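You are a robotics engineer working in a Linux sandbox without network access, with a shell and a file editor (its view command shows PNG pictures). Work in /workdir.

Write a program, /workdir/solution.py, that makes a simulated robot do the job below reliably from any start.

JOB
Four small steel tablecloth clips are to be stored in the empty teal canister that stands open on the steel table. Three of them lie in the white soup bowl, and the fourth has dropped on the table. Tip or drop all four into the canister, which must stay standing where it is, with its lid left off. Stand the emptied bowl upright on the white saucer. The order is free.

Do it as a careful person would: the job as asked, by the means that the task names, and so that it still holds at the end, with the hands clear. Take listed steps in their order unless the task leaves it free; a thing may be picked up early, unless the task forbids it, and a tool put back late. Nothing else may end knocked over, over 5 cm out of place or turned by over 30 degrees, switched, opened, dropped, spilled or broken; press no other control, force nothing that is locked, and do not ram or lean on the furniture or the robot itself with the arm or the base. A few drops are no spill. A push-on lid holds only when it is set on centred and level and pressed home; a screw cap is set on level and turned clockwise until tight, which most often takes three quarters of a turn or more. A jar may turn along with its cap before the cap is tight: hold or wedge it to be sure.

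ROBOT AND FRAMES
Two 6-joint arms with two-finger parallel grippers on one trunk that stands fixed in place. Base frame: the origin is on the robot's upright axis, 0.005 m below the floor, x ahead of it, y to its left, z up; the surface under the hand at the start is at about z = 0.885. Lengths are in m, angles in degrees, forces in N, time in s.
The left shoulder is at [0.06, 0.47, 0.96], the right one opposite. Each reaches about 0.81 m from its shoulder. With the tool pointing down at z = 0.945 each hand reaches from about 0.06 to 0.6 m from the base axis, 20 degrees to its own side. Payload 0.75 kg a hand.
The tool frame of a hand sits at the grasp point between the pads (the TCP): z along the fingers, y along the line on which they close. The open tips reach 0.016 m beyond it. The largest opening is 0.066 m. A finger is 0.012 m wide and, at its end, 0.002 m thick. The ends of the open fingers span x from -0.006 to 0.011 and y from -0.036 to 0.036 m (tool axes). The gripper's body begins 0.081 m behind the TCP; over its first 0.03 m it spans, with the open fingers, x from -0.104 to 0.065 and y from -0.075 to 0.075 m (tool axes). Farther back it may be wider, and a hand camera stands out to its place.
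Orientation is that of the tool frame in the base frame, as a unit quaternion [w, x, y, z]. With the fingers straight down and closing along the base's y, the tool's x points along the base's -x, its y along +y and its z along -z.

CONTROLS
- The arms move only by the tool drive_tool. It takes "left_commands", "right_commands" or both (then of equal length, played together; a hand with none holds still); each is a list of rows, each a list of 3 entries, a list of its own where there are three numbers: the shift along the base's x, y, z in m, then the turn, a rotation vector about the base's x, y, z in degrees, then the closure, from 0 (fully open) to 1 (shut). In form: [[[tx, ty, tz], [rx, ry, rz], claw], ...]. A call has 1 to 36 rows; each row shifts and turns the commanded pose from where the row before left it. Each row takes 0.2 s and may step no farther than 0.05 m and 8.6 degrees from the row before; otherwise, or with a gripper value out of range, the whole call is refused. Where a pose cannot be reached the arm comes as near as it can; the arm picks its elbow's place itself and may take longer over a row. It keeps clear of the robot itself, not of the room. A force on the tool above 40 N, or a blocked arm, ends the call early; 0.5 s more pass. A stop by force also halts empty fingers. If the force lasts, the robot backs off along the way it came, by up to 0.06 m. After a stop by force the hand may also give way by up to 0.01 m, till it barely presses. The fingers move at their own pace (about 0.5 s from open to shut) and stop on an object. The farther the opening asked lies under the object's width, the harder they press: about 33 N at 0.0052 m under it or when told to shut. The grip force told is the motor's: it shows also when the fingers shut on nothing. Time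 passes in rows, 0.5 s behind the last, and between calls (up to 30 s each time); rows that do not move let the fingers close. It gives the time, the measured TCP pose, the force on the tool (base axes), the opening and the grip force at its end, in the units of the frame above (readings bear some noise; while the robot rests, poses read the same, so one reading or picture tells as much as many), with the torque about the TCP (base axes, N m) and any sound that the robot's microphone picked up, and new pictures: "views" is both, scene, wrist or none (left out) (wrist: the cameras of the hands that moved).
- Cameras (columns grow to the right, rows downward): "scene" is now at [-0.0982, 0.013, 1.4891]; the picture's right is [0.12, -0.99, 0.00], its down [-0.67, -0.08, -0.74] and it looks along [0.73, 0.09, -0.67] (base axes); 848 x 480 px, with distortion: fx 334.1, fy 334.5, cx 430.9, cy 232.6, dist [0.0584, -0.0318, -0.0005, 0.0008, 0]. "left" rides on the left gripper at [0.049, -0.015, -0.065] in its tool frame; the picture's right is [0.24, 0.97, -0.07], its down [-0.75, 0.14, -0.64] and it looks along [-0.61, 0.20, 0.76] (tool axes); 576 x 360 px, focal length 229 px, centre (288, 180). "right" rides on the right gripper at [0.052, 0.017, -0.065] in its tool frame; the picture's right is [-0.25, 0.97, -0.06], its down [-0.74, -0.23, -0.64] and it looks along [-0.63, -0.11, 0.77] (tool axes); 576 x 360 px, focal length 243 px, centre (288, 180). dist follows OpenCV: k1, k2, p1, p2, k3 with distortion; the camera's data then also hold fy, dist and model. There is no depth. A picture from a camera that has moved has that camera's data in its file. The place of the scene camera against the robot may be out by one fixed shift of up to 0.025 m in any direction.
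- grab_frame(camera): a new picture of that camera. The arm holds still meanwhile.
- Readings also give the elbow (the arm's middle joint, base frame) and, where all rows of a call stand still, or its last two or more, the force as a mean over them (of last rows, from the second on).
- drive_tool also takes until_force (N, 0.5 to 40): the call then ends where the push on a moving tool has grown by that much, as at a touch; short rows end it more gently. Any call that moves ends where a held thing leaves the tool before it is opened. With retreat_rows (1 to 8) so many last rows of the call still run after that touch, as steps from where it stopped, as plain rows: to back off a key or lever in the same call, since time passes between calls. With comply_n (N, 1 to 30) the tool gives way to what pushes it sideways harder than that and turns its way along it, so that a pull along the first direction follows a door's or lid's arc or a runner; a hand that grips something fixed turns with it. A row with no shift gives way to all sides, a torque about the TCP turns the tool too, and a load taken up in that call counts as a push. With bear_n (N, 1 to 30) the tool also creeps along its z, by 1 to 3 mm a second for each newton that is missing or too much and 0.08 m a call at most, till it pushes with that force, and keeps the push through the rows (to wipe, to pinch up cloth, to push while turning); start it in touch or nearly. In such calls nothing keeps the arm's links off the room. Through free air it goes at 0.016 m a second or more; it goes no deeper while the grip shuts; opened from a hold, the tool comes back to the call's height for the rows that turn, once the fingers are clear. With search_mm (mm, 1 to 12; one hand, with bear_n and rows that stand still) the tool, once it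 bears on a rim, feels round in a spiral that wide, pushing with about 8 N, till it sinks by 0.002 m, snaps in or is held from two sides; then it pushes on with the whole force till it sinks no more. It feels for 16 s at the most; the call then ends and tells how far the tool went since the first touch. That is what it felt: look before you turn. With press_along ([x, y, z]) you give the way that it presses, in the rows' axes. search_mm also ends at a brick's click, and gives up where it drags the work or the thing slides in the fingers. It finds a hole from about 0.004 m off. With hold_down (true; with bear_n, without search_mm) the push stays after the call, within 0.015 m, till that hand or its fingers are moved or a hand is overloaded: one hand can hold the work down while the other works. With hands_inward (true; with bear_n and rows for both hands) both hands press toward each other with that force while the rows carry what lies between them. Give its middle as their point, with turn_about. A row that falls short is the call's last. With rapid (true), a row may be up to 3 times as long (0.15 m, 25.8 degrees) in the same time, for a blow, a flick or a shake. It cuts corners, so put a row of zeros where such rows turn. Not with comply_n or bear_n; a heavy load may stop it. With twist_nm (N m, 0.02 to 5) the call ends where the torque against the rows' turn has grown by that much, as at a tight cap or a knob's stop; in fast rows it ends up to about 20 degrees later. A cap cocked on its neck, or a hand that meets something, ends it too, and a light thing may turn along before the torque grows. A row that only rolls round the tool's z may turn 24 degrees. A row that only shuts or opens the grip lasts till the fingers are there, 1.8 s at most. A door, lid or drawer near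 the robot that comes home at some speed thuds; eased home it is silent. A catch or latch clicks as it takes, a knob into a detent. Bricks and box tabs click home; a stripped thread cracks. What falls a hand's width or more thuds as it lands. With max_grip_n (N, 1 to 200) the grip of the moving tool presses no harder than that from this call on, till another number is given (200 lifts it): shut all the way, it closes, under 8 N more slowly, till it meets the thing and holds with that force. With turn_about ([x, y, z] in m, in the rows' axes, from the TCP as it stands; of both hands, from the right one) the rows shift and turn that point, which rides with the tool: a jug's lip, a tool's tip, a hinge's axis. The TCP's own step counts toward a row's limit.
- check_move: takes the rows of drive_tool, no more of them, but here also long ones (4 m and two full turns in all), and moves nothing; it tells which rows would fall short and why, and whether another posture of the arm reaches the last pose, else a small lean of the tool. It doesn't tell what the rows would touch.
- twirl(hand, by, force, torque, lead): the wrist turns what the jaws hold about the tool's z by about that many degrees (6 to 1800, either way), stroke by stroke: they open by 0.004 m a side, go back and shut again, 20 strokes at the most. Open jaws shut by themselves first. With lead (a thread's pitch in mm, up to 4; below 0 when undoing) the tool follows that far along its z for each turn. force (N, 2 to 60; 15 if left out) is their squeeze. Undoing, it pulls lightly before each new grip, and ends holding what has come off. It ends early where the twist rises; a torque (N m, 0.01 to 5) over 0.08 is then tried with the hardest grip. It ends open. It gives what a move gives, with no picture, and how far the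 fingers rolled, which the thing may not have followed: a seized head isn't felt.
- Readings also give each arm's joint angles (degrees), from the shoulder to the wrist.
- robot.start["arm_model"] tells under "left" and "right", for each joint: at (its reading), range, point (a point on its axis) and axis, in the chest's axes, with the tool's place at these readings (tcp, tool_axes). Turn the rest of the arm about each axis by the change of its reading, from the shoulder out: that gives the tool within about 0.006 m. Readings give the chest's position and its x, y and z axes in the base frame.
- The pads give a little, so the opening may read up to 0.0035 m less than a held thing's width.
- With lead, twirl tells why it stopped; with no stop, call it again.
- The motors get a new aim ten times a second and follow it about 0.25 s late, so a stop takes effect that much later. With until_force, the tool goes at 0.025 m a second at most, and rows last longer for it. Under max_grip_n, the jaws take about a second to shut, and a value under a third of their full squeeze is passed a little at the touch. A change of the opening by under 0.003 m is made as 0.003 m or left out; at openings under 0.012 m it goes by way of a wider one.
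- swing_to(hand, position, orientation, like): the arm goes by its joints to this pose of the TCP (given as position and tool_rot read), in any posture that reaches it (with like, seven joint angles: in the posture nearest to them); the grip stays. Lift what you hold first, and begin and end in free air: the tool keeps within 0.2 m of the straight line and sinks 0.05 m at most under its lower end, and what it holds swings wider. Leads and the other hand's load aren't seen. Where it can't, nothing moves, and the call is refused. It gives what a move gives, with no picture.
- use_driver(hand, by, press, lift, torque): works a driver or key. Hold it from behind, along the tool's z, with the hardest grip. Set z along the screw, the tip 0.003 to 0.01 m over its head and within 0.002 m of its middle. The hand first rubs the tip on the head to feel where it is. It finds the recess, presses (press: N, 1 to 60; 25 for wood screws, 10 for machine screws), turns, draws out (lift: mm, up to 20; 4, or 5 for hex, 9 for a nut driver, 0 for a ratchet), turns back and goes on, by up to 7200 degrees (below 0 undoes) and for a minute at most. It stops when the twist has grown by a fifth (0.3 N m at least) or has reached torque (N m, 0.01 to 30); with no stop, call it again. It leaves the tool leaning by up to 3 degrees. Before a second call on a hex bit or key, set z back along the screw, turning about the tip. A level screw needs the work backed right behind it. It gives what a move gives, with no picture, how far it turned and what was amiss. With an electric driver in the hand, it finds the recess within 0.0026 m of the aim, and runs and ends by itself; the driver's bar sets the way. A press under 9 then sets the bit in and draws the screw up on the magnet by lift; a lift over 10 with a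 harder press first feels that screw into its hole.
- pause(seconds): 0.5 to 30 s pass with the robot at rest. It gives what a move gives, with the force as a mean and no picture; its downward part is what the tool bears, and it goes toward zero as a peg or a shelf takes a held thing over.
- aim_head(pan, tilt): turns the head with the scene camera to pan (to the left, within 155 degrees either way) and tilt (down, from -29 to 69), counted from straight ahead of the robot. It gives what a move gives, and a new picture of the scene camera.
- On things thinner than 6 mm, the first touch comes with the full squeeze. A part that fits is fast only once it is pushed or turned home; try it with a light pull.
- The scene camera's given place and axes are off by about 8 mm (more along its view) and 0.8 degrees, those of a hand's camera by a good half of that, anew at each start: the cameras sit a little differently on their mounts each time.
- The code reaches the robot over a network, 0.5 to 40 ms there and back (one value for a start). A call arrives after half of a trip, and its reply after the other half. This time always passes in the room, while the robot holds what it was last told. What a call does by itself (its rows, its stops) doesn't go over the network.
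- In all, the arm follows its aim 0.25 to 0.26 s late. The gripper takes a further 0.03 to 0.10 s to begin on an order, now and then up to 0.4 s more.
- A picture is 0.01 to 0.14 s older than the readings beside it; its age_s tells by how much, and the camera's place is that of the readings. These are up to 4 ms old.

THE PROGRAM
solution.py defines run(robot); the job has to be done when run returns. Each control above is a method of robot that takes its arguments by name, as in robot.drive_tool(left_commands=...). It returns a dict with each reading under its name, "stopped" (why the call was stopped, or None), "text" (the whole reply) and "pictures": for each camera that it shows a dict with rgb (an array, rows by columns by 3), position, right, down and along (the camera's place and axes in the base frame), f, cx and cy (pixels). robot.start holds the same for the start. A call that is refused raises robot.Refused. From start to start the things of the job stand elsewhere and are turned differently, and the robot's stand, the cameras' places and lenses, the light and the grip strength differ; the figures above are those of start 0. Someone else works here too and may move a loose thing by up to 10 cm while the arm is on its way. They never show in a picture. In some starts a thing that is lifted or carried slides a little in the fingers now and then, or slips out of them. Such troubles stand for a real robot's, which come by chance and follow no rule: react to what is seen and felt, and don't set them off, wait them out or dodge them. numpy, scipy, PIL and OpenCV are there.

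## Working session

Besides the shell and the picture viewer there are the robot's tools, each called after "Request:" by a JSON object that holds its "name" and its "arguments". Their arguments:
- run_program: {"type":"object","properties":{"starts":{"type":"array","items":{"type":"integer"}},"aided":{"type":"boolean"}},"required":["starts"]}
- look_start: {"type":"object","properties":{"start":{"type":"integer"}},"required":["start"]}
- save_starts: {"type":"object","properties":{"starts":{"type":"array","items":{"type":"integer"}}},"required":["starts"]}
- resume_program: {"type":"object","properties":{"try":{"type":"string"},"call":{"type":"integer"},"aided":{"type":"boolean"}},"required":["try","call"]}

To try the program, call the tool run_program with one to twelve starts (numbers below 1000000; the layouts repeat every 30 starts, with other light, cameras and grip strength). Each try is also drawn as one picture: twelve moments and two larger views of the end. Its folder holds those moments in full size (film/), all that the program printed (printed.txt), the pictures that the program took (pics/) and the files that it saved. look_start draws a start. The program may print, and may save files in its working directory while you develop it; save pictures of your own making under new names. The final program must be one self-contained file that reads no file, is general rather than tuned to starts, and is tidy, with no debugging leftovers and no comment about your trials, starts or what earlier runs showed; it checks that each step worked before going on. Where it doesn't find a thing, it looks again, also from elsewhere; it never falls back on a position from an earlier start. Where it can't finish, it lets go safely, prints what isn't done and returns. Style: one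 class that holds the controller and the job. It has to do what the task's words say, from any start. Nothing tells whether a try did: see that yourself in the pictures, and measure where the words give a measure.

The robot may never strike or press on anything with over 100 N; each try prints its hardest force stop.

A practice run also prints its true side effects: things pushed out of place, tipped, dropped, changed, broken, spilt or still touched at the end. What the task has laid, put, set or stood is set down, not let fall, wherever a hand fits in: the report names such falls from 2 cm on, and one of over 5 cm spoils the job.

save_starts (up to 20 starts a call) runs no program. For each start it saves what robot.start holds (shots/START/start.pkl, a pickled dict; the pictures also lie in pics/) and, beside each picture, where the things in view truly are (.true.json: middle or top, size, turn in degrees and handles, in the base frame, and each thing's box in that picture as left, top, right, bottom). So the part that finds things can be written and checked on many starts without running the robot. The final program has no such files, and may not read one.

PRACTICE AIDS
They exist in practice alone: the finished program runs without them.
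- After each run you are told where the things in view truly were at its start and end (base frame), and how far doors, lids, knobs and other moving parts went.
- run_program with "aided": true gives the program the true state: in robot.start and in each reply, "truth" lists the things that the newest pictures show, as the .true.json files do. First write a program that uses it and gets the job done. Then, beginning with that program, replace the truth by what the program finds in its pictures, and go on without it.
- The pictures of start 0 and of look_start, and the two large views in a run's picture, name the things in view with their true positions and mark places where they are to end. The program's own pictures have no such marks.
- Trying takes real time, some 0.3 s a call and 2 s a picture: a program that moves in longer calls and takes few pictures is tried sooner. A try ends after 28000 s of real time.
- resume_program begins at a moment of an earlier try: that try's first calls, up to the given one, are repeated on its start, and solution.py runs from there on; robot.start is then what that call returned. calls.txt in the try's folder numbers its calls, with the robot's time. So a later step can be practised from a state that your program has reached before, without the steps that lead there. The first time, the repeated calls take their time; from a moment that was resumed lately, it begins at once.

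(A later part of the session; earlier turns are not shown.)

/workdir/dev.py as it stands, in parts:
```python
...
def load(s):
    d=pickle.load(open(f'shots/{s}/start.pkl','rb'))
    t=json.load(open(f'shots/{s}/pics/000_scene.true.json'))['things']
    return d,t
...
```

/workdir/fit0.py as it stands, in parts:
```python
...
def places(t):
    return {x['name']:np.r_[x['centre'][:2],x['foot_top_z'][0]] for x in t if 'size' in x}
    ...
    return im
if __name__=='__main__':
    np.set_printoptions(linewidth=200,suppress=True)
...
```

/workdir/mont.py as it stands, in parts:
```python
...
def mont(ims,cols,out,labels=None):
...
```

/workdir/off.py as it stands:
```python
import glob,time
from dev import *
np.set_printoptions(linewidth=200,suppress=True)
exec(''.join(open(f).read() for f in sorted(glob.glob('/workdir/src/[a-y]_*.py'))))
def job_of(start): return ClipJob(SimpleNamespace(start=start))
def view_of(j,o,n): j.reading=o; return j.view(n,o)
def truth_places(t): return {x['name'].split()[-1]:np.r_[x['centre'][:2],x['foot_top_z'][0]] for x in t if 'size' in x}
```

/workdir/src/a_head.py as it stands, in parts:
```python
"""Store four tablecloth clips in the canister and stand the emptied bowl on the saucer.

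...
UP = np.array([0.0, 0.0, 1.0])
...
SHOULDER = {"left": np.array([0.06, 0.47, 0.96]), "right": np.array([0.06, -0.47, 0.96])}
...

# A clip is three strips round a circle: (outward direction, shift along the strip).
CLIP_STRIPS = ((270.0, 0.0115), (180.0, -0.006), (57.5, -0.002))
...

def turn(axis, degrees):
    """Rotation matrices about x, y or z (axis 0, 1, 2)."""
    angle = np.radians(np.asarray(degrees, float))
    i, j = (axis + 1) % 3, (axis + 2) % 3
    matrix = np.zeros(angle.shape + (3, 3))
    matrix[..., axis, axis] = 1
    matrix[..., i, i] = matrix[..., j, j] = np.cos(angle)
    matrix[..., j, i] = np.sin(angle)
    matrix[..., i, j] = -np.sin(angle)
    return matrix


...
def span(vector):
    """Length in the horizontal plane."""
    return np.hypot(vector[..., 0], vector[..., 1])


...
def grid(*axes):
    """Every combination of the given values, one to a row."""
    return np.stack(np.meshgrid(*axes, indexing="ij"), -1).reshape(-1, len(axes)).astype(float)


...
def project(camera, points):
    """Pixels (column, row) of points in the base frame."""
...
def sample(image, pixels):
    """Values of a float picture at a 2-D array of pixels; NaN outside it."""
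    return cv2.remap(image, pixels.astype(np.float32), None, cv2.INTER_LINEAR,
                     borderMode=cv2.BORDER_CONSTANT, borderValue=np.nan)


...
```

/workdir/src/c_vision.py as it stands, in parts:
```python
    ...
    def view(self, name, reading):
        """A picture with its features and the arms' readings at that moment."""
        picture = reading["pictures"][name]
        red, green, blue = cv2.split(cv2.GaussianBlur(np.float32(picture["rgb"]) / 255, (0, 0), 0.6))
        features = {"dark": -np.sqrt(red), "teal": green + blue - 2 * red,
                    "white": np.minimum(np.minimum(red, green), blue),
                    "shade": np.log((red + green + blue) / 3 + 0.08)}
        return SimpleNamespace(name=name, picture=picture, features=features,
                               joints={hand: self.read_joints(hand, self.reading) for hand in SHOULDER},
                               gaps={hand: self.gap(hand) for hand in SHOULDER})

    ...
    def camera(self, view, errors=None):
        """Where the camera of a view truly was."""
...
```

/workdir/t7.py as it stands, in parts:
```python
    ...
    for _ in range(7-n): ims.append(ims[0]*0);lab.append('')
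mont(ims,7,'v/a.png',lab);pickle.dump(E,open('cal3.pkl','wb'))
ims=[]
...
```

View /workdir/v/a.png

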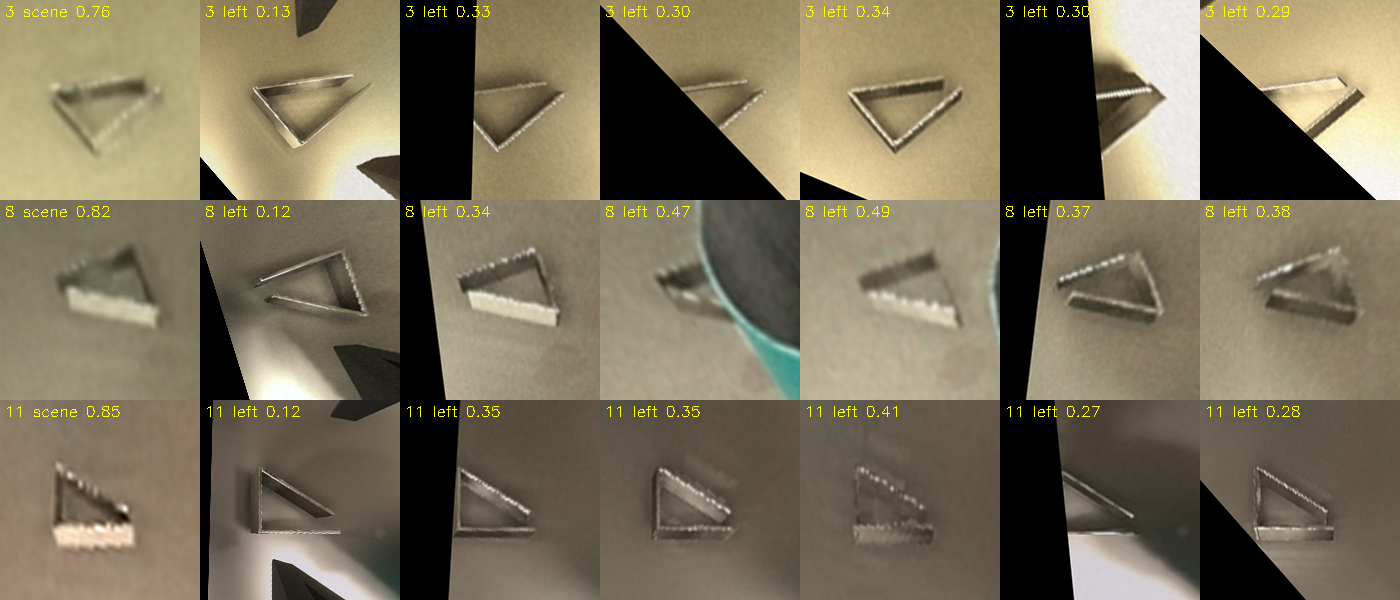

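View /workdir/v/b.png

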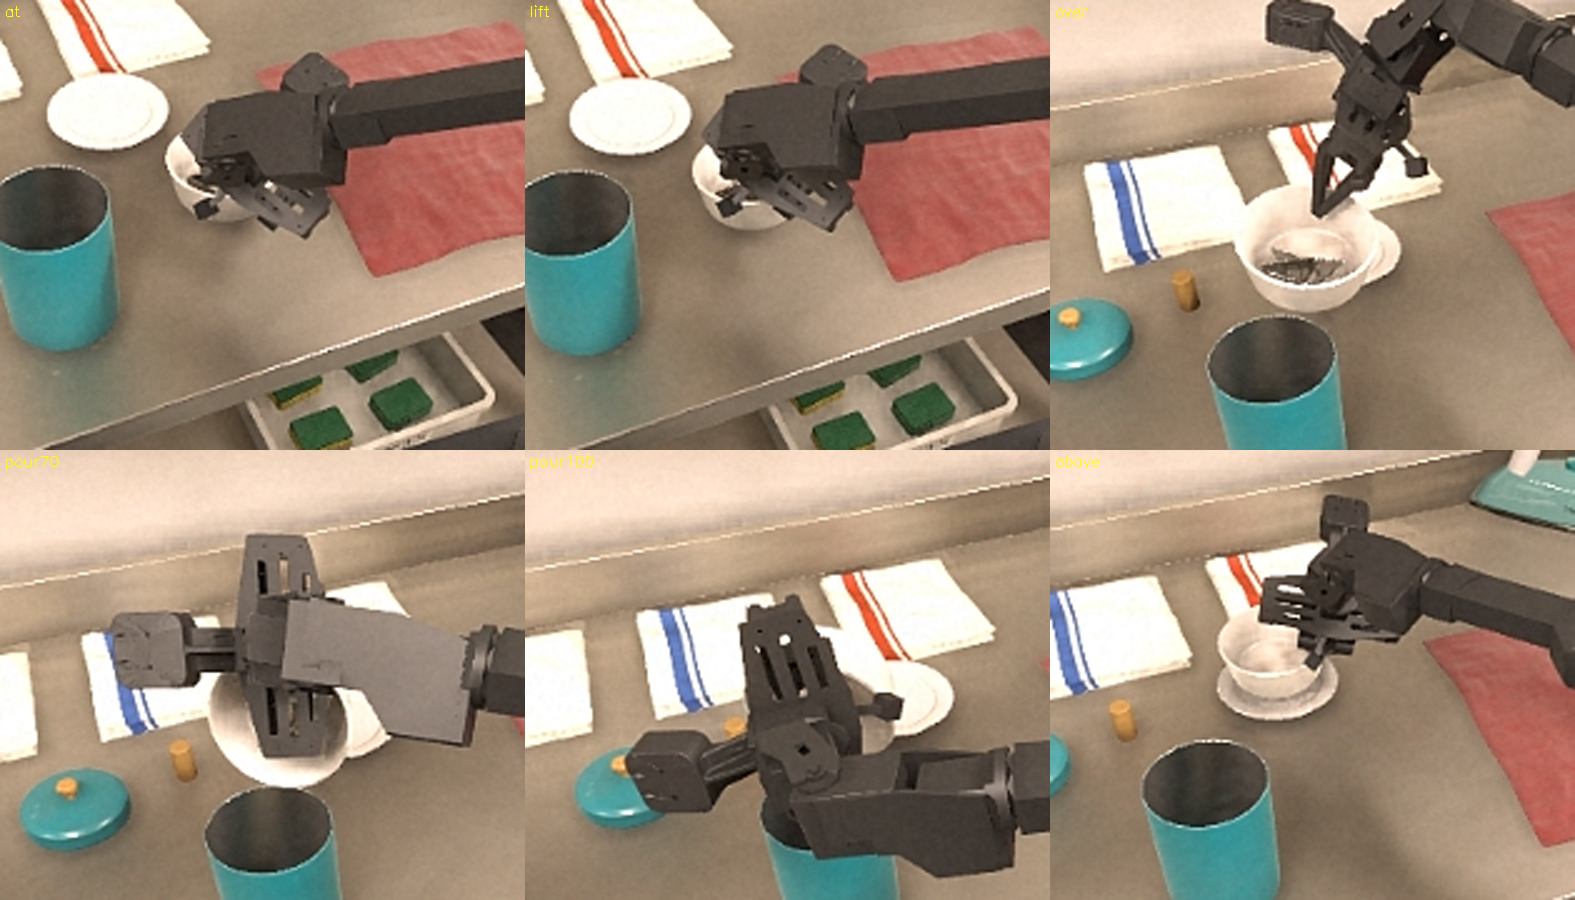

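```bash
cd /workdir && cat > t8.py <<'E'
from off import *
import pickle
ims=[];lab=[]
for s,idx in ((11,(41,42,43,44,46,48,50,52,55)),(8,(46,52,55))):
    log=pickle.load(open(f'runs/004_start{s}/log.pkl','rb'))
    for i in idx:
        ims.append(cv2.resize(log[i]['pictures']['right']['rgb'][...,::-1],None,fx=.75,fy=.75,interpolation=cv2.INTER_AREA));lab.append(f"{s} {log[i]['tag']}")
mont(ims,3,'v/a.png',lab)
E
python3 t8.py
```

```text
(no output)
```

View /workdir/v/a.png

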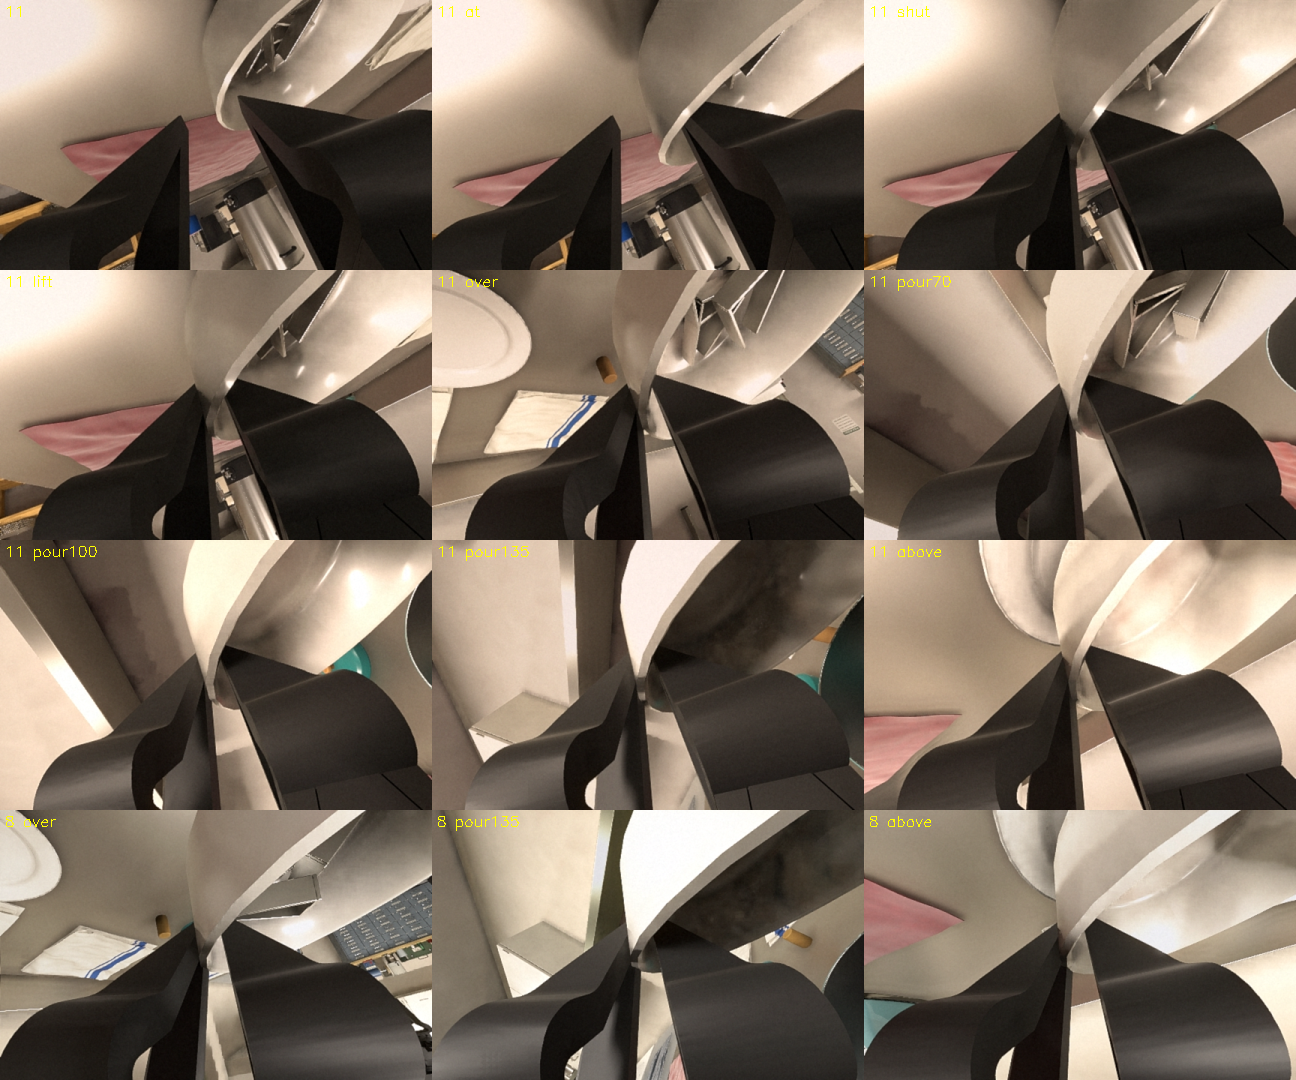

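```bash
cd /workdir && python3 fit3.py | tail -18; for s in 3 11; do grep -A1 -E "^(4[2-9]|5[0-7]) " runs/004_start$s/printed.txt | cut -c1-250; done | grep -v '^--' | head -64
```

```text
5 [ 4.042 -2.186  0.337] rms 0.27 loaded [-0.7 -0.3 -0.9 -0.5 -0.5 -0.1 -1.1 -0.8 -0.5  0.2  1.3  1.1]
0.3
0 [0.    0.    0.235] rms 0.21 loaded [-0.2 -0.4 -0.7 -0.6 -0.1 -0.4  0.1  0.  -0.2  0.1]
1 [ 0.229 -0.063  1.221] rms 0.34 loaded [ 0.9  0.6  1.1  0.1 -0.2 -0.5  2.2  1.   0.5  0.9  1.   1.3]
2 [-0.017 -0.482  2.132] rms 0.35 loaded [ 1.1 -1.2  0.3 -1.1 -0.5 -1.7 -4.1 -3.6  1.  -0.1 -0.9 -0.7]
3 [ 1.132 -0.189  0.192] rms 0.22 loaded [-0.3  0.2  0.6 -0.  -0.1 -0.2  0.1  0.7  1.  -0.9 -0.6 -0.3]
4 [ 0.495  0.882 -0.015] rms 0.29 loaded [-1.1 -0.9  0.9 -0.5 -0.5 -0.3 -0.3  0.1 -0.  -1.2  0.2  0.7]
5 [ 4.912 -0.568  0.318] rms 0.27 loaded [-0.5 -0.1 -0.8 -0.3 -0.3  0.  -0.9 -0.6 -0.4  0.3  1.5  1.2]
0.4
0 [0.    0.    0.235] rms 0.21 loaded [-0.2 -0.4 -0.7 -0.6 -0.1 -0.4  0.1  0.  -0.2  0.1]
1 [ 0.226 -0.063  1.233] rms 0.34 loaded [ 0.8  0.5  1.   0.  -0.3 -0.5  2.   1.   0.4  0.8  0.9  1.2]
2 [-0.021 -0.373  1.744] rms 0.34 loaded [ 1.2 -1.2  0.3 -1.1 -0.5 -1.7 -4.1 -3.6  1.  -0.1 -0.9 -0.7]
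3 [ 1.127 -0.33   0.214] rms 0.22 loaded [-0.3  0.2  0.6 -0.  -0.1 -0.2  0.1  0.7  1.  -0.9 -0.6 -0.3]
4 [ 0.401  0.879 -0.016] rms 0.3 loaded [-1.1 -0.9  0.9 -0.5 -0.5 -0.3 -0.2  0.  -0.1 -1.2  0.2  0.8]
5 [4.763 0.264 0.301] rms 0.26 loaded [-0.4 -0.1 -0.7 -0.2 -0.3  0.1 -0.7 -0.4 -0.3  0.4  1.5  1.1]
3 at [14. 45. 33.] 0 | 3 shut [18. 48. 28.] 2 | 3 over [19. 48. 34.] 9 | 
8 at [11. 58. 23.] 0 | 8 shut [14. 50. 21.] 0 | 8 over [16. 48. 25.] 7 | 8 pour85 [19. 43. 26.] 90 | 8 pour115 [20. 44. 28.] 120 | 8 pour135 [19. 44. 30.] 140 | 8 above [13. 52. 19.] 4 | 
11 at [ 9. 55. 28.] 0 | 11 shut [13. 47. 24.] 0 | 11 over [18. 46. 31.] 10 | 11 pour85 [15. 46. 28.] 88 | 11 pour115 [14. 46. 28.] 117 | 11 pour135 [12. 47. 28.] 133 | 11 above [12. 46. 28.] 6 | 
42 at right 154.3 err [ 3.3  0.6 -4. ] [-0.6  0.6 -0.6  0.9 -0.6 -1.1] F [1.61, 2.96, 6.22] gap 0.03 0.1 None []
       clip [0.493, -0.234, 0.917] -133.0 90       bowl [0.497, -0.259, 0.911] -86.0 0
43 shut right 155.5 err [ 1.2 -1.9 -3.6] [-0.6  0.1  0.3  0.6 -0.9 -0.7] F [-11.74, -7.99, 4.89] gap 0.0072 33.0 None []
       clip [0.5, -0.255, 0.906] -102.0 18       clip [0.489, -0.222, 0.919] 112.0 105       bowl [0.498, -0.252, 0.913] -79.0 2
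44 lift right 157.5 err [ -0.4  -2.1 -28.9] [-0.6  3.2  0.7  0.9 -1.2 -1. ] F [0.0, -0.2, -14.19] gap 0.0072 33.2 None []
       clip [0.496, -0.264, 0.912] -101.0 22       clip [0.485, -0.229, 0.922] 94.0 109       bowl [0.494, -0.26, 0.918] -78.0 7
45  right 159.6 err [  5.3   3.4 -30.7] [-0.6  3.3  1.   1.3 -1.2 -0.6] F [0.26, 0.51, -12.66] gap 0.0072 33.2 None []
46 over right 165.4 err [  4.7  -2.  -18.1] [ 0.   2.3 -1.4 -1.2  1.2 -0.2] F [-28.82, -12.27, -15.71] gap 0.0072 33.1 None []
       clip [0.501, -0.101, 1.027] 35.0 29       clip [0.482, -0.125, 1.04] 167.0 91       clip [0.503, -0.115, 1.021] -179.0 9       bowl [0.5, -0.122, 1.036] 45.0 9
47 pour45 right 167.2 err [ 31.4 -14.8 -75.1] [-14.1  16.7 -17.6  34.5  17.7  -4.8] F None gap 0.0072 32.9 stopped in row 7 (right hand): the force on the tool passed its limit at 40 N (the readings are from after the stop); the commanded pose is now
       clip [0.512, -0.106, 1.008] 37.0 39       clip [0.492, -0.129, 1.022] 150.0 86       clip [0.515, -0.121, 1.005] -176.0 19       bowl [0.511, -0.126, 1.02] 46.0 19
48 pour70 right 168.3 err [ 35.8 -23.8 -19.6] [-23.   25.9 -54.1  65.4  39.3 -11.1] F None gap 0.0072 33.1 None ['right hand out of reach, approached as far as the arm can: row 3 (row 3: the arm is stretched; short by 0.008 m and 0.0 degrees)', 'stop
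       clip [0.487, -0.092, 1.077] 35.0 40       clip [0.467, -0.114, 1.091] 150.0 87       clip [0.49, -0.107, 1.074] -178.0 20       bowl [0.485, -0.111, 1.089] 45.0 20
49 pour85 right 170.5 err [ 38.8 -18.7 -41. ] [-21.2  14.2 -36.   68.8  21.6 -22.6] F [28.85, 22.32, 12.53] gap 0.0072 32.9 None ['stops so far: 1, the hardest at 40 N']
       clip [0.477, -0.083, 1.051] 39.0 55       clip [0.455, -0.103, 1.064] 146.0 81       clip [0.481, -0.098, 1.052] -172.0 35       bowl [0.473, -0.1, 1.066] 47.0 35
50 pour100 right 172.7 err [ 37.3 -16.4 -37.6] [-17.5   6.3 -29.6  68.5   8.  -24.5] F [20.0, 20.52, 8.2] gap 0.0072 32.7 None ['stops so far: 1, the hardest at 40 N']
       clip [0.466, -0.073, 1.053] 43.0 70       clip [0.441, -0.092, 1.063] 148.0 78       clip [0.469, -0.087, 1.056] -164.0 51       bowl [0.459, -0.088, 1.068] 50.0 51
51 pour115 right 174.8 err [ 36.8 -18.1 -32.7] [-12.7  -0.3 -24.1  64.4  -4.2 -21.3] F [15.04, 21.22, 8.19] gap 0.0072 32.8 None ['stops so far: 1, the hardest at 40 N']
       clip [0.439, -0.047, 1.045] 46.0 152       clip [0.418, -0.068, 1.034] 140.0 87       clip [0.459, -0.08, 1.058] -149.0 66       bowl [0.447, -0.079, 1.067] 53.0 66
52 pour135 right 177.4 err [ 32.3 -18.7 -20.9] [ -5.3  -7.1 -18.2  57.3 -15.6 -10.4] F [5.3, 8.24, 1.48] gap 0.0069 33.5 None ['stops so far: 1, the hardest at 40 N']
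       clip [0.411, -0.033, 1.027] 61.0 157       clip [0.393, -0.058, 1.019] 169.0 67       clip [0.419, -0.051, 1.039] -85.0 165       bowl [0.429, -0.065, 1.065] 57.0 85
53  right 180.7 err [-18.   11.7  39.1] [  5.6   7.9 -26.  -11.7  15.8   7.2] F None gap 0.0072 32.9 None ['right hand out of reach, approached as far as the arm can: row 14 (row 14: the arm is stretched; short by 0.006 m and 3.0 degrees)', 'stops so
54  right 181.5 err [-104.4   78.7   43. ] [  0.4   5.2 -22.3  34.5  26.9 -73.1] F None gap 0.0072 33.5 None ['right hand out of reach, approached as far as the arm can: row 1 (row 1: the arm is stretched; short by 0.005 m and 3.0 degrees)', 'stops s
55 above right 183.3 err [-104.3   76.9   21.1] [  0.4  -4.2  -0.6  39.4  17.2 -92.2] F [26.84, 14.61, -0.05] gap 0.0072 33.1 None ['stops so far: 1, the hardest at 40 N']
       clip [0.468, -0.089, 0.946] 25.0 133       clip [0.438, -0.111, 0.952] 160.0 79       clip [0.49, -0.106, 0.942] -131.0 25       bowl [0.483, -0.118, 0.95] 44.0 18
56 down right 186.8 err [-105.1   75.5   48. ] [  0.2  -7.6   0.4  44.1  17.7 -99.9] F None gap 0.0069 33.1 stopped in row 15 (right hand): the force on the tool changed by as much as was asked; the commanded pose now lies on the row's line, as far a
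       clip [0.467, -0.089, 0.92] 25.0 132       clip [0.437, -0.111, 0.925] 161.0 80       clip [0.489, -0.106, 0.915] -131.0 25       bowl [0.482, -0.118, 0.922] 44.0 17
57 open right 188.2 err [ 0.3 -0.5 -4.4] [ -13.9    3.5   -8.3   51.3    9.  -115.9] F [17.51, 8.41, 3.69] gap 0.033 0.4 None ['stops so far: 1, the hardest at 40 N']
       clip [0.478, -0.098, 0.909] -5.0 126       clip [0.456, -0.146, 0.92] -114.0 133       clip [0.488, -0.12, 0.898] -147.0 0       bowl [0.483, -0.122, 0.911] 45.0 0
42 at right 140.4 err [ 3.2  3.9 -8.1] [-0.5  1.3 -0.9  1.5 -1.1 -1.1] F [1.28, 3.25, 6.11] gap 0.03 0.0 None []
       clip [0.499, -0.255, 0.902] -54.0 0       bowl [0.492, -0.266, 0.905] -86.0 0
43 shut right 141.5 err [ 0.4  1.6 -7.8] [-0.4  0.7  0.1  1.1 -1.2 -0.6] F [-11.49, -7.83, 5.28] gap 0.0074 25.6 None []
       clip [0.492, -0.277, 0.89] -85.0 0       clip [0.485, -0.255, 0.903] -49.0 0       bowl [0.483, -0.266, 0.905] -80.0 0
44 lift right 143.5 err [ -1.3   0.1 -31.2] [-0.5  3.7  0.6  1.3 -1.6 -0.8] F [-0.85, -0.61, -13.35] gap 0.0073 26.5 None []
       clip [0.488, -0.28, 0.894] -84.0 6       clip [0.482, -0.257, 0.905] -49.0 6       bowl [0.48, -0.268, 0.909] -79.0 6
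45  right 145.6 err [  4.2   4.9 -32.1] [-0.5  3.4  0.8  1.6 -1.2 -0.5] F [0.19, 0.44, -13.03] gap 0.0074 25.7 None []
46 over right 151.5 err [  2.5  -0.4 -21.3] [ 0.4  2.  -0.3 -1.8  0.6  0.3] F [-17.55, -8.23, -9.13] gap 0.007 25.6 None []
       clip [0.471, -0.092, 1.025] 51.0 10       clip [0.447, -0.094, 1.033] 87.0 10       clip [0.452, -0.12, 1.02] 159.0 10       bowl [0.47, -0.113, 1.039] 46.0 10
47 pour45 right 156.1 err [  9.2   5.9 -38.3] [ 0.   4.3 -0.6 -0.7  0.7  0.4] F [19.51, 17.83, 6.28] gap 0.007 26.2 None []
       clip [0.49, -0.099, 1.025] 57.0 51       clip [0.464, -0.103, 1.017] 88.0 51       clip [0.472, -0.129, 1.021] 161.0 51       bowl [0.479, -0.111, 1.042] 56.0 51
48 pour70 right 159.0 err [  8.8   6.1 -27. ] [-0.3  3.5 -0.8 -0.3  0.5  0.4] F [12.72, 15.48, 5.6] gap 0.0068 25.9 None []
       clip [0.482, -0.09, 1.048] 62.0 75       clip [0.456, -0.097, 1.03] 57.0 98       clip [0.465, -0.122, 1.045] 179.0 75       bowl [0.465, -0.1, 1.063] 61.0 75
49 pour85 right 161.1 err [  4.2   4.2 -17. ] [-0.2  2.3 -0.8  0.5  0.7  0.8] F [3.45, 3.62, 2.44] gap 0.0069 25.8 None ['heard: thud, thud']
       bowl [0.448, -0.091, 1.079] 63.0 88
50 pour100 right 163.3 err [  5.2   2.5 -15.1] [-0.4  2.  -0.9  0.9  0.6  0.6] F [2.79, 2.31, 2.88] gap 0.0069 26.1 None []
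       bowl [0.435, -0.084, 1.088] 66.0 103
51 pour115 right 165.4 err [  6.6   1.9 -15.1] [-0.6  2.2 -0.9  0.6  0.6  1.1] F [1.64, 1.39, 2.61] gap 0.0069 26.1 None []
       bowl [0.422, -0.073, 1.09] 68.0 117
52 pour135 right 167.9 err [  6.2   2.3 -15.7] [-0.4  2.3 -1.   0.7  0.4  1. ] F [1.95, 3.12, 2.37] gap 0.0068 25.8 None []
       bowl [0.402, -0.056, 1.083] 70.0 133
53  right 174.3 err [  3.4   0.4 -19.3] [ 0.4  2.1 -0.6 -1.7  0.6  0.3] F [-20.73, -9.52, -11.85] gap 0.0067 26.4 None []
54  right 178.0 err [  2.8   0.6 -23.5] [-0.4  3.2 -2.6  1.2  2.5 -1.3] F [-28.95, -15.24, -13.63] gap 0.0065 25.9 None []
55 above right 179.7 err [  4.3   0.4 -27.3] [-0.4  4.  -3.   1.5  1.8 -0.9] F [23.15, 10.16, 4.11] gap 0.007 26.0 None []
       bowl [0.669, -0.179, 0.918] -37.0 6
56 down right 181.4 err [ 5.5 -1.1 25. ] [-0.5  0.7 -7.1  3.9  7.8 -4.2] F None gap 0.0072 25.7 stopped in row 6 (right hand): the force on the tool changed by as much as was asked; the commanded pose now lies on the row's line, as far along as the t
       bowl [0.669, -0.18, 0.917] -37.0 5
57 open right 183.5 err [ 0.3 -0.5  0.3] [-0.1  1.2 -3.   1.5  3.7 -1. ] F [-2.29, -2.01, -0.22] gap 0.0331 0.1 None []
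       bowl [0.669, -0.179, 0.914] -36.0 0
```

```bash
cd /workdir && python3 - <<'E'
s=open('src/a_head.py').read()
a=s.index('# A clip is three strips');b=s.index('\n\ndef turn')
s=s[:a]+'''# A clip is a band bent to an open triangle; its corners count from the inscribed circle's middle.
CLIP_CORNERS = np.array([[0.0355, -0.0138, 0], [-0.0138, -0.0138, 0], [-0.0138, 0.0251, 0], [0.0313, -0.0034, 0]])
CLIP_OUTWARD = np.array([270.0, 180.0, 57.7])
CLIP_INRADIUS, CLIP_WIDTH = 0.0138, 0.013
'''+s[b:]
open('src/a_head.py','w').write(s)
E
cat > src/d_clips.py <<'E'
    # ---------------------------------------------------------------- clips in pictures

    def grain(self, view):
        """For each pixel, the doubled direction of its edge as a vector that is shorter than 1;
        NaN where the table is hidden."""
        shade = view.features["shade"]
        slope = cv2.Scharr(shade, -1, 1, 0, scale=1 / 32) + 1j * cv2.Scharr(shade, -1, 0, 1, scale=1 / 32)
        hidden = self.hidden(view, self.places)
        noise = max(0.016, 3 * np.percentile(np.abs(slope), 40))
        grain = slope ** 2 / (np.abs(slope) ** 2 + noise ** 2)
        grain = np.float32(np.dstack([grain.real, grain.imag]))
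        grain[hidden] = 0
        return SimpleNamespace(camera=self.camera(view), edges=grain, hidden=hidden)

    def corners_on_table(self, grains, about, within):
        """Places where edges of several directions meet in all views, the likeliest first."""
        steps = np.arange(-within, within, 0.002)
        points = about + grid(steps, steps, [CLIP_WIDTH / 2]).reshape(len(steps), -1, 3)
        total, weight = 0, 0.4
        for grain in grains:
            layers = np.dstack([grain.edges, np.linalg.norm(grain.edges, axis=-1), ~grain.hidden])
            layers = np.nan_to_num(sample(cv2.GaussianBlur(layers, (0, 0), 0.7), project(grain.camera, points)))
            layers = cv2.GaussianBlur(layers, (0, 0), 7)
            total = total + np.sqrt(np.maximum(layers[..., 2] - span(layers), 0) * layers[..., 3])
            weight = weight + layers[..., 3]
        busy = np.float32(total / weight)
        busy -= 0.7 * cv2.GaussianBlur(busy, (0, 0), 18)
        peaks = (busy == cv2.dilate(busy, np.ones((15, 15)))) & (busy > 0.08)
        peaks &= (points[..., 0] > 0.18) & (points[..., 0] < 0.8)
        return points[peaks][np.argsort(-busy[peaks])]

    def match_clip(self, grains, middles, faces, yaws, sizes, blur):
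        """The pose of a clip whose edges the pictures show best. Faces 0 and 1 lie flat;
        the others stand on a strip."""
        lying = np.concatenate([turn(0, [0, 180]), turn(0, 90) @ turn(2, 270 - CLIP_OUTWARD)])
        face, yaw, size = grid(faces, yaws, sizes).T
        axes = turn(2, yaw) @ lying[face.astype(int)]
        rise = np.outer(size * np.where(face < 2, CLIP_WIDTH / 2, CLIP_INRADIUS), UP)
        strips = np.diff(CLIP_CORNERS, axis=0)
        share, side = grid(np.linspace(0.12, 0.92, 5), [-CLIP_WIDTH / 2, CLIP_WIDTH / 2]).T
        own = CLIP_CORNERS[:3, None] + share[:, None] * strips[:, None] + np.outer(side, UP)
        points = np.einsum("h,hij,skj->hski", size, axes, own) + rise[:, None, None]
        centre = middles.mean(0)
        total, weight = 0, 0
        for grain in grains:
            pixels = project(grain.camera, centre + CLIP_WIDTH / 2 * UP + 1e-3 * np.vstack([np.eye(3), np.zeros(3)]))
            slopes = (pixels[:3] - pixels[3]) / 1e-3
            per_metre = np.sqrt(abs(np.linalg.det(slopes[:2])))
            if not (np.all(pixels > 0) and np.all(pixels < grain.hidden.shape[::-1])):
                continue
            edges = cv2.GaussianBlur(grain.edges, (0, 0), max(0.5, blur * per_metre))
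            edges[grain.hidden] = np.nan
            along = np.einsum("hij,sj->hsi", axes, strips) @ slopes @ [1, 1j]
            across = -along.conj() ** 2 / (np.abs(along) ** 2 + 1e-9)
            spots = project(grain.camera, centre + points).reshape(-1, 2) + ((middles - centre) @ slopes)[:, None]
            seen = sample(edges, spots).view(np.complex64).reshape((len(middles),) + points.shape[:3])
            agreement = (seen * np.complex64(across[..., None])).real
            worth = min(1, per_metre / 700)
            total = total + worth * np.nansum(agreement, -1) / len(share)
            weight = weight + worth * np.isfinite(agreement).mean(-1)
        strip_scores = np.broadcast_to(total / (weight + 0.15), (len(middles), len(axes), 3))
        score = 0.6 * strip_scores.mean(-1) + 0.4 * strip_scores.min(-1) - 0.08 * (face > 1)
        at, best = np.unravel_index(score.argmax(), score.shape)
        return SimpleNamespace(foot=middles[at], middle=middles[at] + rise[best], axes=axes[best], face=face[best],
                               yaw=yaw[best], size=size[best], score=score[at, best])

    def fit_clip(self, grains, about):
        """The clip that best fits the pictures near a place."""
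        steps, fine = np.arange(-0.021, 0.022, 0.0035), np.arange(-0.003, 0.0031, 0.001)
        middles = grid(steps + about[0], steps + about[1], [self.table])
        clips = []
        for faces in ([0], [1], [2, 3, 4]):
            clip = self.match_clip(grains, middles, faces, np.arange(0, 360, 12), [1], 0.0015)
            clips.append(self.match_clip(grains, clip.foot + grid(fine, fine, [0]), [clip.face],
                                         clip.yaw + np.arange(-9, 10, 3), [0.92, 1, 1.08], 0.0007))
        return max(clips, key=lambda clip: clip.score)

E
cat > t9.py <<'E'
from off import *
import pickle
E=pickle.load(open('cal3.pkl','rb'))
def draw(j,v,c,k=1):
    cam=j.camera(v);im=v.picture['rgb'][...,::-1].copy();p=project(cam,c.middle);r=int(.06*cam.lens['f']/np.linalg.norm(cam.position-c.middle));z=100/r
    M=np.array([[z,0,100-z*p[0]],[0,z,100-z*p[1]]]);im=cv2.warpAffine(im,M,(200,200),flags=cv2.INTER_CUBIC)
    for s in(-1,1):
        px=project(cam,c.middle+c.size*(CLIP_CORNERS+s*CLIP_WIDTH/2*UP)@c.axes.T)*z+M[:,2]
        cv2.polylines(im,[px.round().astype(np.int32)],False,(0,0,255),1)
    return im
if __name__=='__main__':
  ims=[];lab=[]
  for s in (3,8,11):
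    log=pickle.load(open(f'runs/004_start{s}/log.pkl','rb'))
    cal={h:[o for o in log[1:] if o['tag']=='cal' and o['h']==h] for h in SHOULDER}
    j=job_of(log[0]);v=j.view('scene',log[0]);j.errors,j.places,j.table=E[s];j.hands=list(SHOULDER)
    c=[t for t in log[0]['truth'] if 'clip' in t['name'] and np.hypot(*(t['centre']-j.places['bowl'])[:2])>.1][0]
    print(s,c)
    for views in ([v],[v]+[view_of(j,o,h) for h in SHOULDER for o in cal[h][:3]],[view_of(j,log[30],'left')]):
        t0=time.time();g=[j.grain(x) for x in views]
        P=j.corners_on_table(g,j.places['canister'],.5);t1=time.time()
        F=[j.fit_clip(g,p) for p in P[:16]]
        print(len(views),len(P),'rank',span(P-c['centre']).argmin(),span(P-c['centre']).min().round(3),round(t1-t0,1),round(time.time()-t1,1))
        F.sort(key=lambda f:-f.score);print('   ',[(f.foot[:2].round(3).tolist(),int(f.face),int(f.yaw),round(float(f.score),2)) for f in F[:4]])
        for f in F[:2]: ims.append(draw(j,views[0],f));lab.append('%.2f'%f.score)
  mont(ims,6,'v/a.png',lab)
E
python3 t9.py
```

```text
3 {'name': 'tablecloth clip', 'centre': [0.345, 0.109, 0.89], 'size': [0.053, 0.043, 0.014], 'yaw': -49.0, 'tilt': 0, 'foot_top_z': [0.883, 0.896]}
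1 94 rank 5 0.014 0.1 0.6
    [([0.202, -0.503], 3, 120, 0.64), ([0.753, 0.053], 3, 186, 0.54), ([0.294, 0.377], 0, 18, 0.43), ([0.175, 0.151], 2, 6, 0.42)]
7 86 rank 3 0.015 0.3 2.6
    [([0.338, 0.11], 0, 312, 0.62), ([0.297, 0.381], 0, 30, 0.46), ([0.175, 0.151], 2, 6, 0.42), ([0.196, 0.3], 4, 0, 0.37)]
1 14 rank 0 0.013 0.0 0.5
    [([0.34, 0.105], 0, 312, 0.49), ([0.422, -0.383], 0, 237, 0.3), ([0.389, 0.197], 2, 27, 0.23), ([0.581, -0.149], 1, 186, 0.23)]
8 {'name': 'tablecloth clip', 'centre': [0.426, 0.105, 0.891], 'size': [0.051, 0.041, 0.013], 'yaw': 110.0, 'tilt': 0, 'foot_top_z': [0.884, 0.898]}
1 89 rank 25 0.021 0.1 0.5
    [([0.76, -0.145], 3, 0, 0.51), ([0.437, 0.092], 0, 111, 0.49), ([0.747, 0.087], 3, 189, 0.42), ([0.342, 0.485], 0, 9, 0.39)]
7 78 rank 19 0.019 0.3 3.2
    [([0.434, 0.092], 0, 111, 0.54), ([0.744, -0.158], 2, 180, 0.51), ([0.746, 0.087], 3, 189, 0.47), ([0.341, 0.483], 0, 15, 0.4)]
1 23 rank 0 0.023 0.0 0.6
    [([0.435, 0.094], 0, 111, 0.48), ([0.746, 0.078], 0, 300, 0.48), ([0.683, -0.515], 0, 345, 0.32), ([0.706, 0.08], 1, 3, 0.31)]
11 {'name': 'tablecloth clip', 'centre': [0.451, 0.083, 0.882], 'size': [0.047, 0.038, 0.012], 'yaw': -91.0, 'tilt': 0, 'foot_top_z': [0.876, 0.888]}
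1 92 rank 5 0.024 0.1 0.5
    [([0.189, -0.514], 3, 123, 0.53), ([0.743, 0.043], 3, 189, 0.49), ([0.444, 0.098], 0, 267, 0.49), ([0.385, 0.19], 3, 204, 0.44)]
7 87 rank 3 0.023 0.3 3.0
    [([0.444, 0.097], 0, 270, 0.54), ([0.543, 0.258], 3, 24, 0.42), ([0.263, 0.387], 0, 162, 0.38), ([0.737, -0.233], 0, 288, 0.37)]
1 12 rank 1 0.027 0.1 0.5
    [([0.444, 0.097], 0, 273, 0.48), ([0.484, -0.203], 1, 333, 0.35), ([0.626, -0.386], 1, 159, 0.35), ([0.639, 0.012], 2, 147, 0.33)]
```

View /workdir/v/a.png

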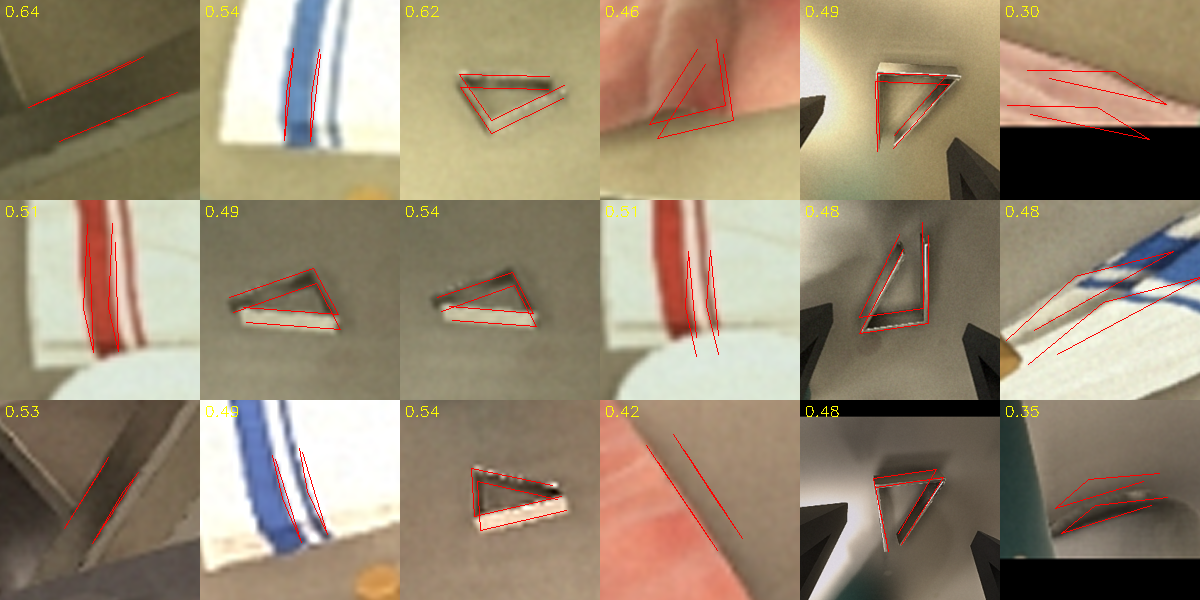

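```bash
cd /workdir && cat > src/d_clips.py <<'E'
    # ---------------------------------------------------------------- clips in pictures

    def table_map(self, view):
        """A view laid out on the table. Each cell holds the doubled direction of its edge, as a
        complex number shorter than 1, and how well it is seen. Coloured edges count for little."""
        camera = self.camera(view)
        rays = MAP_CELLS + (self.table + CLIP_WIDTH / 2) * UP - camera.position
        pixels = project(camera, rays + camera.position)
        rgb = cv2.GaussianBlur(np.float32(view.picture["rgb"]) / 255, (0, 0), 0.6)
        rgb[self.hidden(view, self.places)] = np.nan
        red, green, blue = cv2.split(np.log(cv2.GaussianBlur(sample(rgb, pixels), (0, 0), 0.6) + 0.08))
        coarseness = np.hypot(1, np.linalg.norm(rays, axis=-1) / camera.lens["f"] / MAP_STEP)
        shade, *tints = ((cv2.Scharr(layer, -1, 0, 1) + 1j * cv2.Scharr(layer, -1, 1, 0)) * coarseness / 32
                         for layer in ((red + green + blue) / 3, red - green, green - blue))
        seen = np.isfinite(shade) & (span(rays) < -2 * rays[..., 2])
        noise = max(0.022, 3 * np.percentile(np.append(np.abs(shade[seen]), 0), 30))
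        edges = shade ** 2 / (np.abs(shade) ** 2 + noise ** 2 + np.abs(3 * tints[0]) ** 2 + np.abs(1.5 * tints[1]) ** 2)
        return SimpleNamespace(eye=camera.position, edges=np.complex64(np.where(seen, edges, 0)),
                               worth=np.float32(seen / coarseness ** 2))

    @staticmethod
    def busy_spots(maps):
        """Places where edges of several directions lie by themselves, the likeliest first."""
        total, worth = 0, 0.05
        for chart in maps:
            amount = np.abs(chart.edges)
            layers = cv2.resize(np.dstack([chart.edges.real, chart.edges.imag, amount, chart.worth]), None,
                                fx=0.25, fy=0.25, interpolation=cv2.INTER_AREA)
            near, around = (cv2.GaussianBlur(layers, (0, 0), blur / MAP_STEP / 4) for blur in (0.014, 0.04))
            total = total + near[..., 3] * (near[..., 2] - 0.6 * span(near) - around[..., 2])
            worth = worth + near[..., 3]
        busy = total / worth
        peaks = (busy == cv2.dilate(busy, np.ones((7, 7)))) & (busy > 0.015)
        return MAP_CELLS[2::4, 2::4][peaks][np.argsort(-busy[peaks])]

    def match_clip(self, maps, feet, faces, yaws, sizes):
        """The pose of a clip whose edges show best and end where they should. Faces 0 and 1
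        lie flat; the others stand on a strip."""
        lying = np.concatenate([turn(0, [0, 180]), turn(0, 90) @ turn(2, 270 - CLIP_OUTWARD)])
        face, yaw, size = grid(faces, yaws, sizes).T
        axes = turn(2, yaw) @ lying[face.astype(int)]
        rise = np.outer(size * np.where(face < 2, CLIP_WIDTH / 2, CLIP_INRADIUS), UP)
        strips = np.diff(CLIP_CORNERS, axis=0)
        share, side = grid([-0.45, -0.25, 0.12, 0.31, 0.5, 0.69, 0.88, 1.25, 1.45], [-0.5, 0.5]).T
        on_strip = np.abs(share - 0.5) < 0.5
        own = CLIP_CORNERS[:3, None] + share[:, None] * strips[:, None] + np.outer(side * CLIP_WIDTH, UP)
        points = np.einsum("h,hij,skj->hski", size, axes, own) + rise[:, None, None] - CLIP_WIDTH / 2 * UP
        total, worth = np.zeros((len(feet), len(axes), 3)), 0.06
        for chart in maps:
            ray = feet.mean(0) + CLIP_WIDTH / 2 * UP - chart.eye
            flatten = np.vstack([np.eye(2), -ray[:2] / ray[2]])
            cells = (feet - MAP_CELLS[0, 0])[:, None, :2] + (points @ flatten).reshape(-1, 2)
            cells = np.float32(cells[..., ::-1] / MAP_STEP)
            seen = cv2.remap(chart.worth, cells, None, cv2.INTER_NEAREST).reshape(total.shape + (-1,))
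            if not seen.any():
                continue
            edges = cv2.remap(chart.edges[..., None].view(np.float32), cells, None, cv2.INTER_LINEAR)
            along = np.einsum("hij,sj->hsi", axes, strips) @ flatten @ [1, 1j]
            across = np.complex64(-along.conj() ** 2 / (np.abs(along) ** 2 + 1e-4))
            agreement = seen * (edges.view(np.complex64).reshape(seen.shape) * across[..., None]).real
            total += agreement[..., on_strip].mean(-1) - np.maximum(agreement[..., ~on_strip], 0).mean(-1)
            worth = worth + seen[..., on_strip].mean(-1)
        score = 0.6 * (total / worth).mean(-1) + 0.4 * (total / worth).min(-1) - 0.05 * (face > 1)
        at, best = np.unravel_index(score.argmax(), score.shape)
        return SimpleNamespace(foot=feet[at], middle=feet[at] + rise[best], axes=axes[best], face=face[best],
                               yaw=yaw[best], size=size[best], score=score[at, best])

    def fit_clip(self, maps, about):
        """The clip that best fits the pictures near a place."""
        steps, fine = np.arange(-0.018, 0.019, 0.003), np.arange(-0.003, 0.0031, 0.001)
        feet = grid(steps + about[0], steps + about[1], [self.table])
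        clips = []
        for faces in ([0], [1], [2, 3, 4]):
            clip = self.match_clip(maps, feet, faces, np.arange(0, 360, 12), [1])
            clips.append(self.match_clip(maps, clip.foot + grid(fine, fine, [0]), [clip.face],
                                         clip.yaw + np.arange(-9, 10, 3), [0.92, 1, 1.08]))
        return max(clips, key=lambda clip: clip.score)

E
python3 - <<'E'
s=open('src/a_head.py').read()
s=s.replace('''CLIP_INRADIUS, CLIP_WIDTH = 0.0138, 0.013
''','''CLIP_INRADIUS, CLIP_WIDTH = 0.0138, 0.013
# The part of the table's plane that is searched for clips.
MAP_STEP = 0.0015
MAP_CELLS = np.dstack([*np.mgrid[:480, :920] * MAP_STEP, np.zeros((480, 920))]) + [0.15, -0.69, 0]
''')
open('src/a_head.py','w').write(s)
s=open('src/c_vision.py').read()
s=s.replace('''                    "white": np.minimum(np.minimum(red, green), blue),
                    "shade": np.log((red + green + blue) / 3 + 0.08)}''','''                    "white": np.minimum(np.minimum(red, green), blue)}''')
open('src/c_vision.py','w').write(s)
E
sed -i 's/j.grain(x)/j.table_map(x)/; s/j.corners_on_table(g,j.places\[.canister.\],.5)/j.busy_spots(g)/' t9.py; python3 t9.py
```

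```text
3 {'name': 'tablecloth clip', 'centre': [0.345, 0.109, 0.89], 'size': [0.053, 0.043, 0.014], 'yaw': -49.0, 'tilt': 0, 'foot_top_z': [0.883, 0.896]}
1 35 rank 0 0.01 0.1 0.6
    [([0.334, 0.114], 0, 312, 0.38), ([0.234, -0.351], 4, 6, 0.3), ([0.225, -0.156], 0, 201, 0.28), ([0.2, 0.282], 0, 198, 0.25)]
7 38 rank 1 0.014 0.5 3.1
    [([0.335, 0.111], 0, 309, 0.48), ([0.185, 0.152], 2, 183, 0.26), ([0.2, 0.282], 0, 198, 0.25), ([0.355, 0.685], 1, 345, 0.24)]
1 6 rank 0 0.01 0.1 0.2
    [([0.341, 0.104], 0, 309, 0.42), ([0.247, 0.094], 2, 261, 0.34), ([0.39, 0.194], 2, 21, 0.25), ([0.24, 0.07], 4, 72, 0.24)]
8 {'name': 'tablecloth clip', 'centre': [0.426, 0.105, 0.891], 'size': [0.051, 0.041, 0.013], 'yaw': 110.0, 'tilt': 0, 'foot_top_z': [0.884, 0.898]}
1 35 rank 0 0.023 0.1 0.6
    [([0.437, 0.091], 0, 114, 0.54), ([0.166, 0.507], 2, 264, 0.3), ([0.228, 0.312], 1, 159, 0.3), ([0.711, -0.27], 1, 72, 0.26)]
7 33 rank 0 0.023 0.5 3.2
    [([0.434, 0.092], 0, 111, 0.48), ([0.228, 0.312], 1, 159, 0.28), ([0.159, 0.507], 2, 249, 0.25), ([0.188, -0.43], 0, 81, 0.24)]
1 2 rank 0 0.023 0.1 0.1
    [([0.433, 0.095], 0, 111, 0.62), ([0.566, 0.166], 1, 81, 0.12)]
11 {'name': 'tablecloth clip', 'centre': [0.451, 0.083, 0.882], 'size': [0.047, 0.038, 0.012], 'yaw': -91.0, 'tilt': 0, 'foot_top_z': [0.876, 0.888]}
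1 27 rank 0 0.022 0.1 0.6
    [([0.444, 0.098], 0, 273, 0.47), ([0.231, -0.369], 4, 18, 0.32), ([0.19, 0.266], 1, 168, 0.27), ([0.169, 0.528], 1, 207, 0.24)]
7 35 rank 0 0.016 0.5 3.1
    [([0.444, 0.098], 0, 267, 0.5), ([0.19, 0.266], 1, 168, 0.27), ([0.169, 0.528], 1, 207, 0.24), ([0.714, 0.174], 1, 93, 0.21)]
1 3 rank 0 0.022 0.1 0.1
    [([0.444, 0.099], 0, 276, 0.58), ([0.425, 0.064], 1, 201, 0.22), ([0.559, 0.102], 1, 78, 0.12)]<string>:502: RuntimeWarning: invalid value encountered in divide
```

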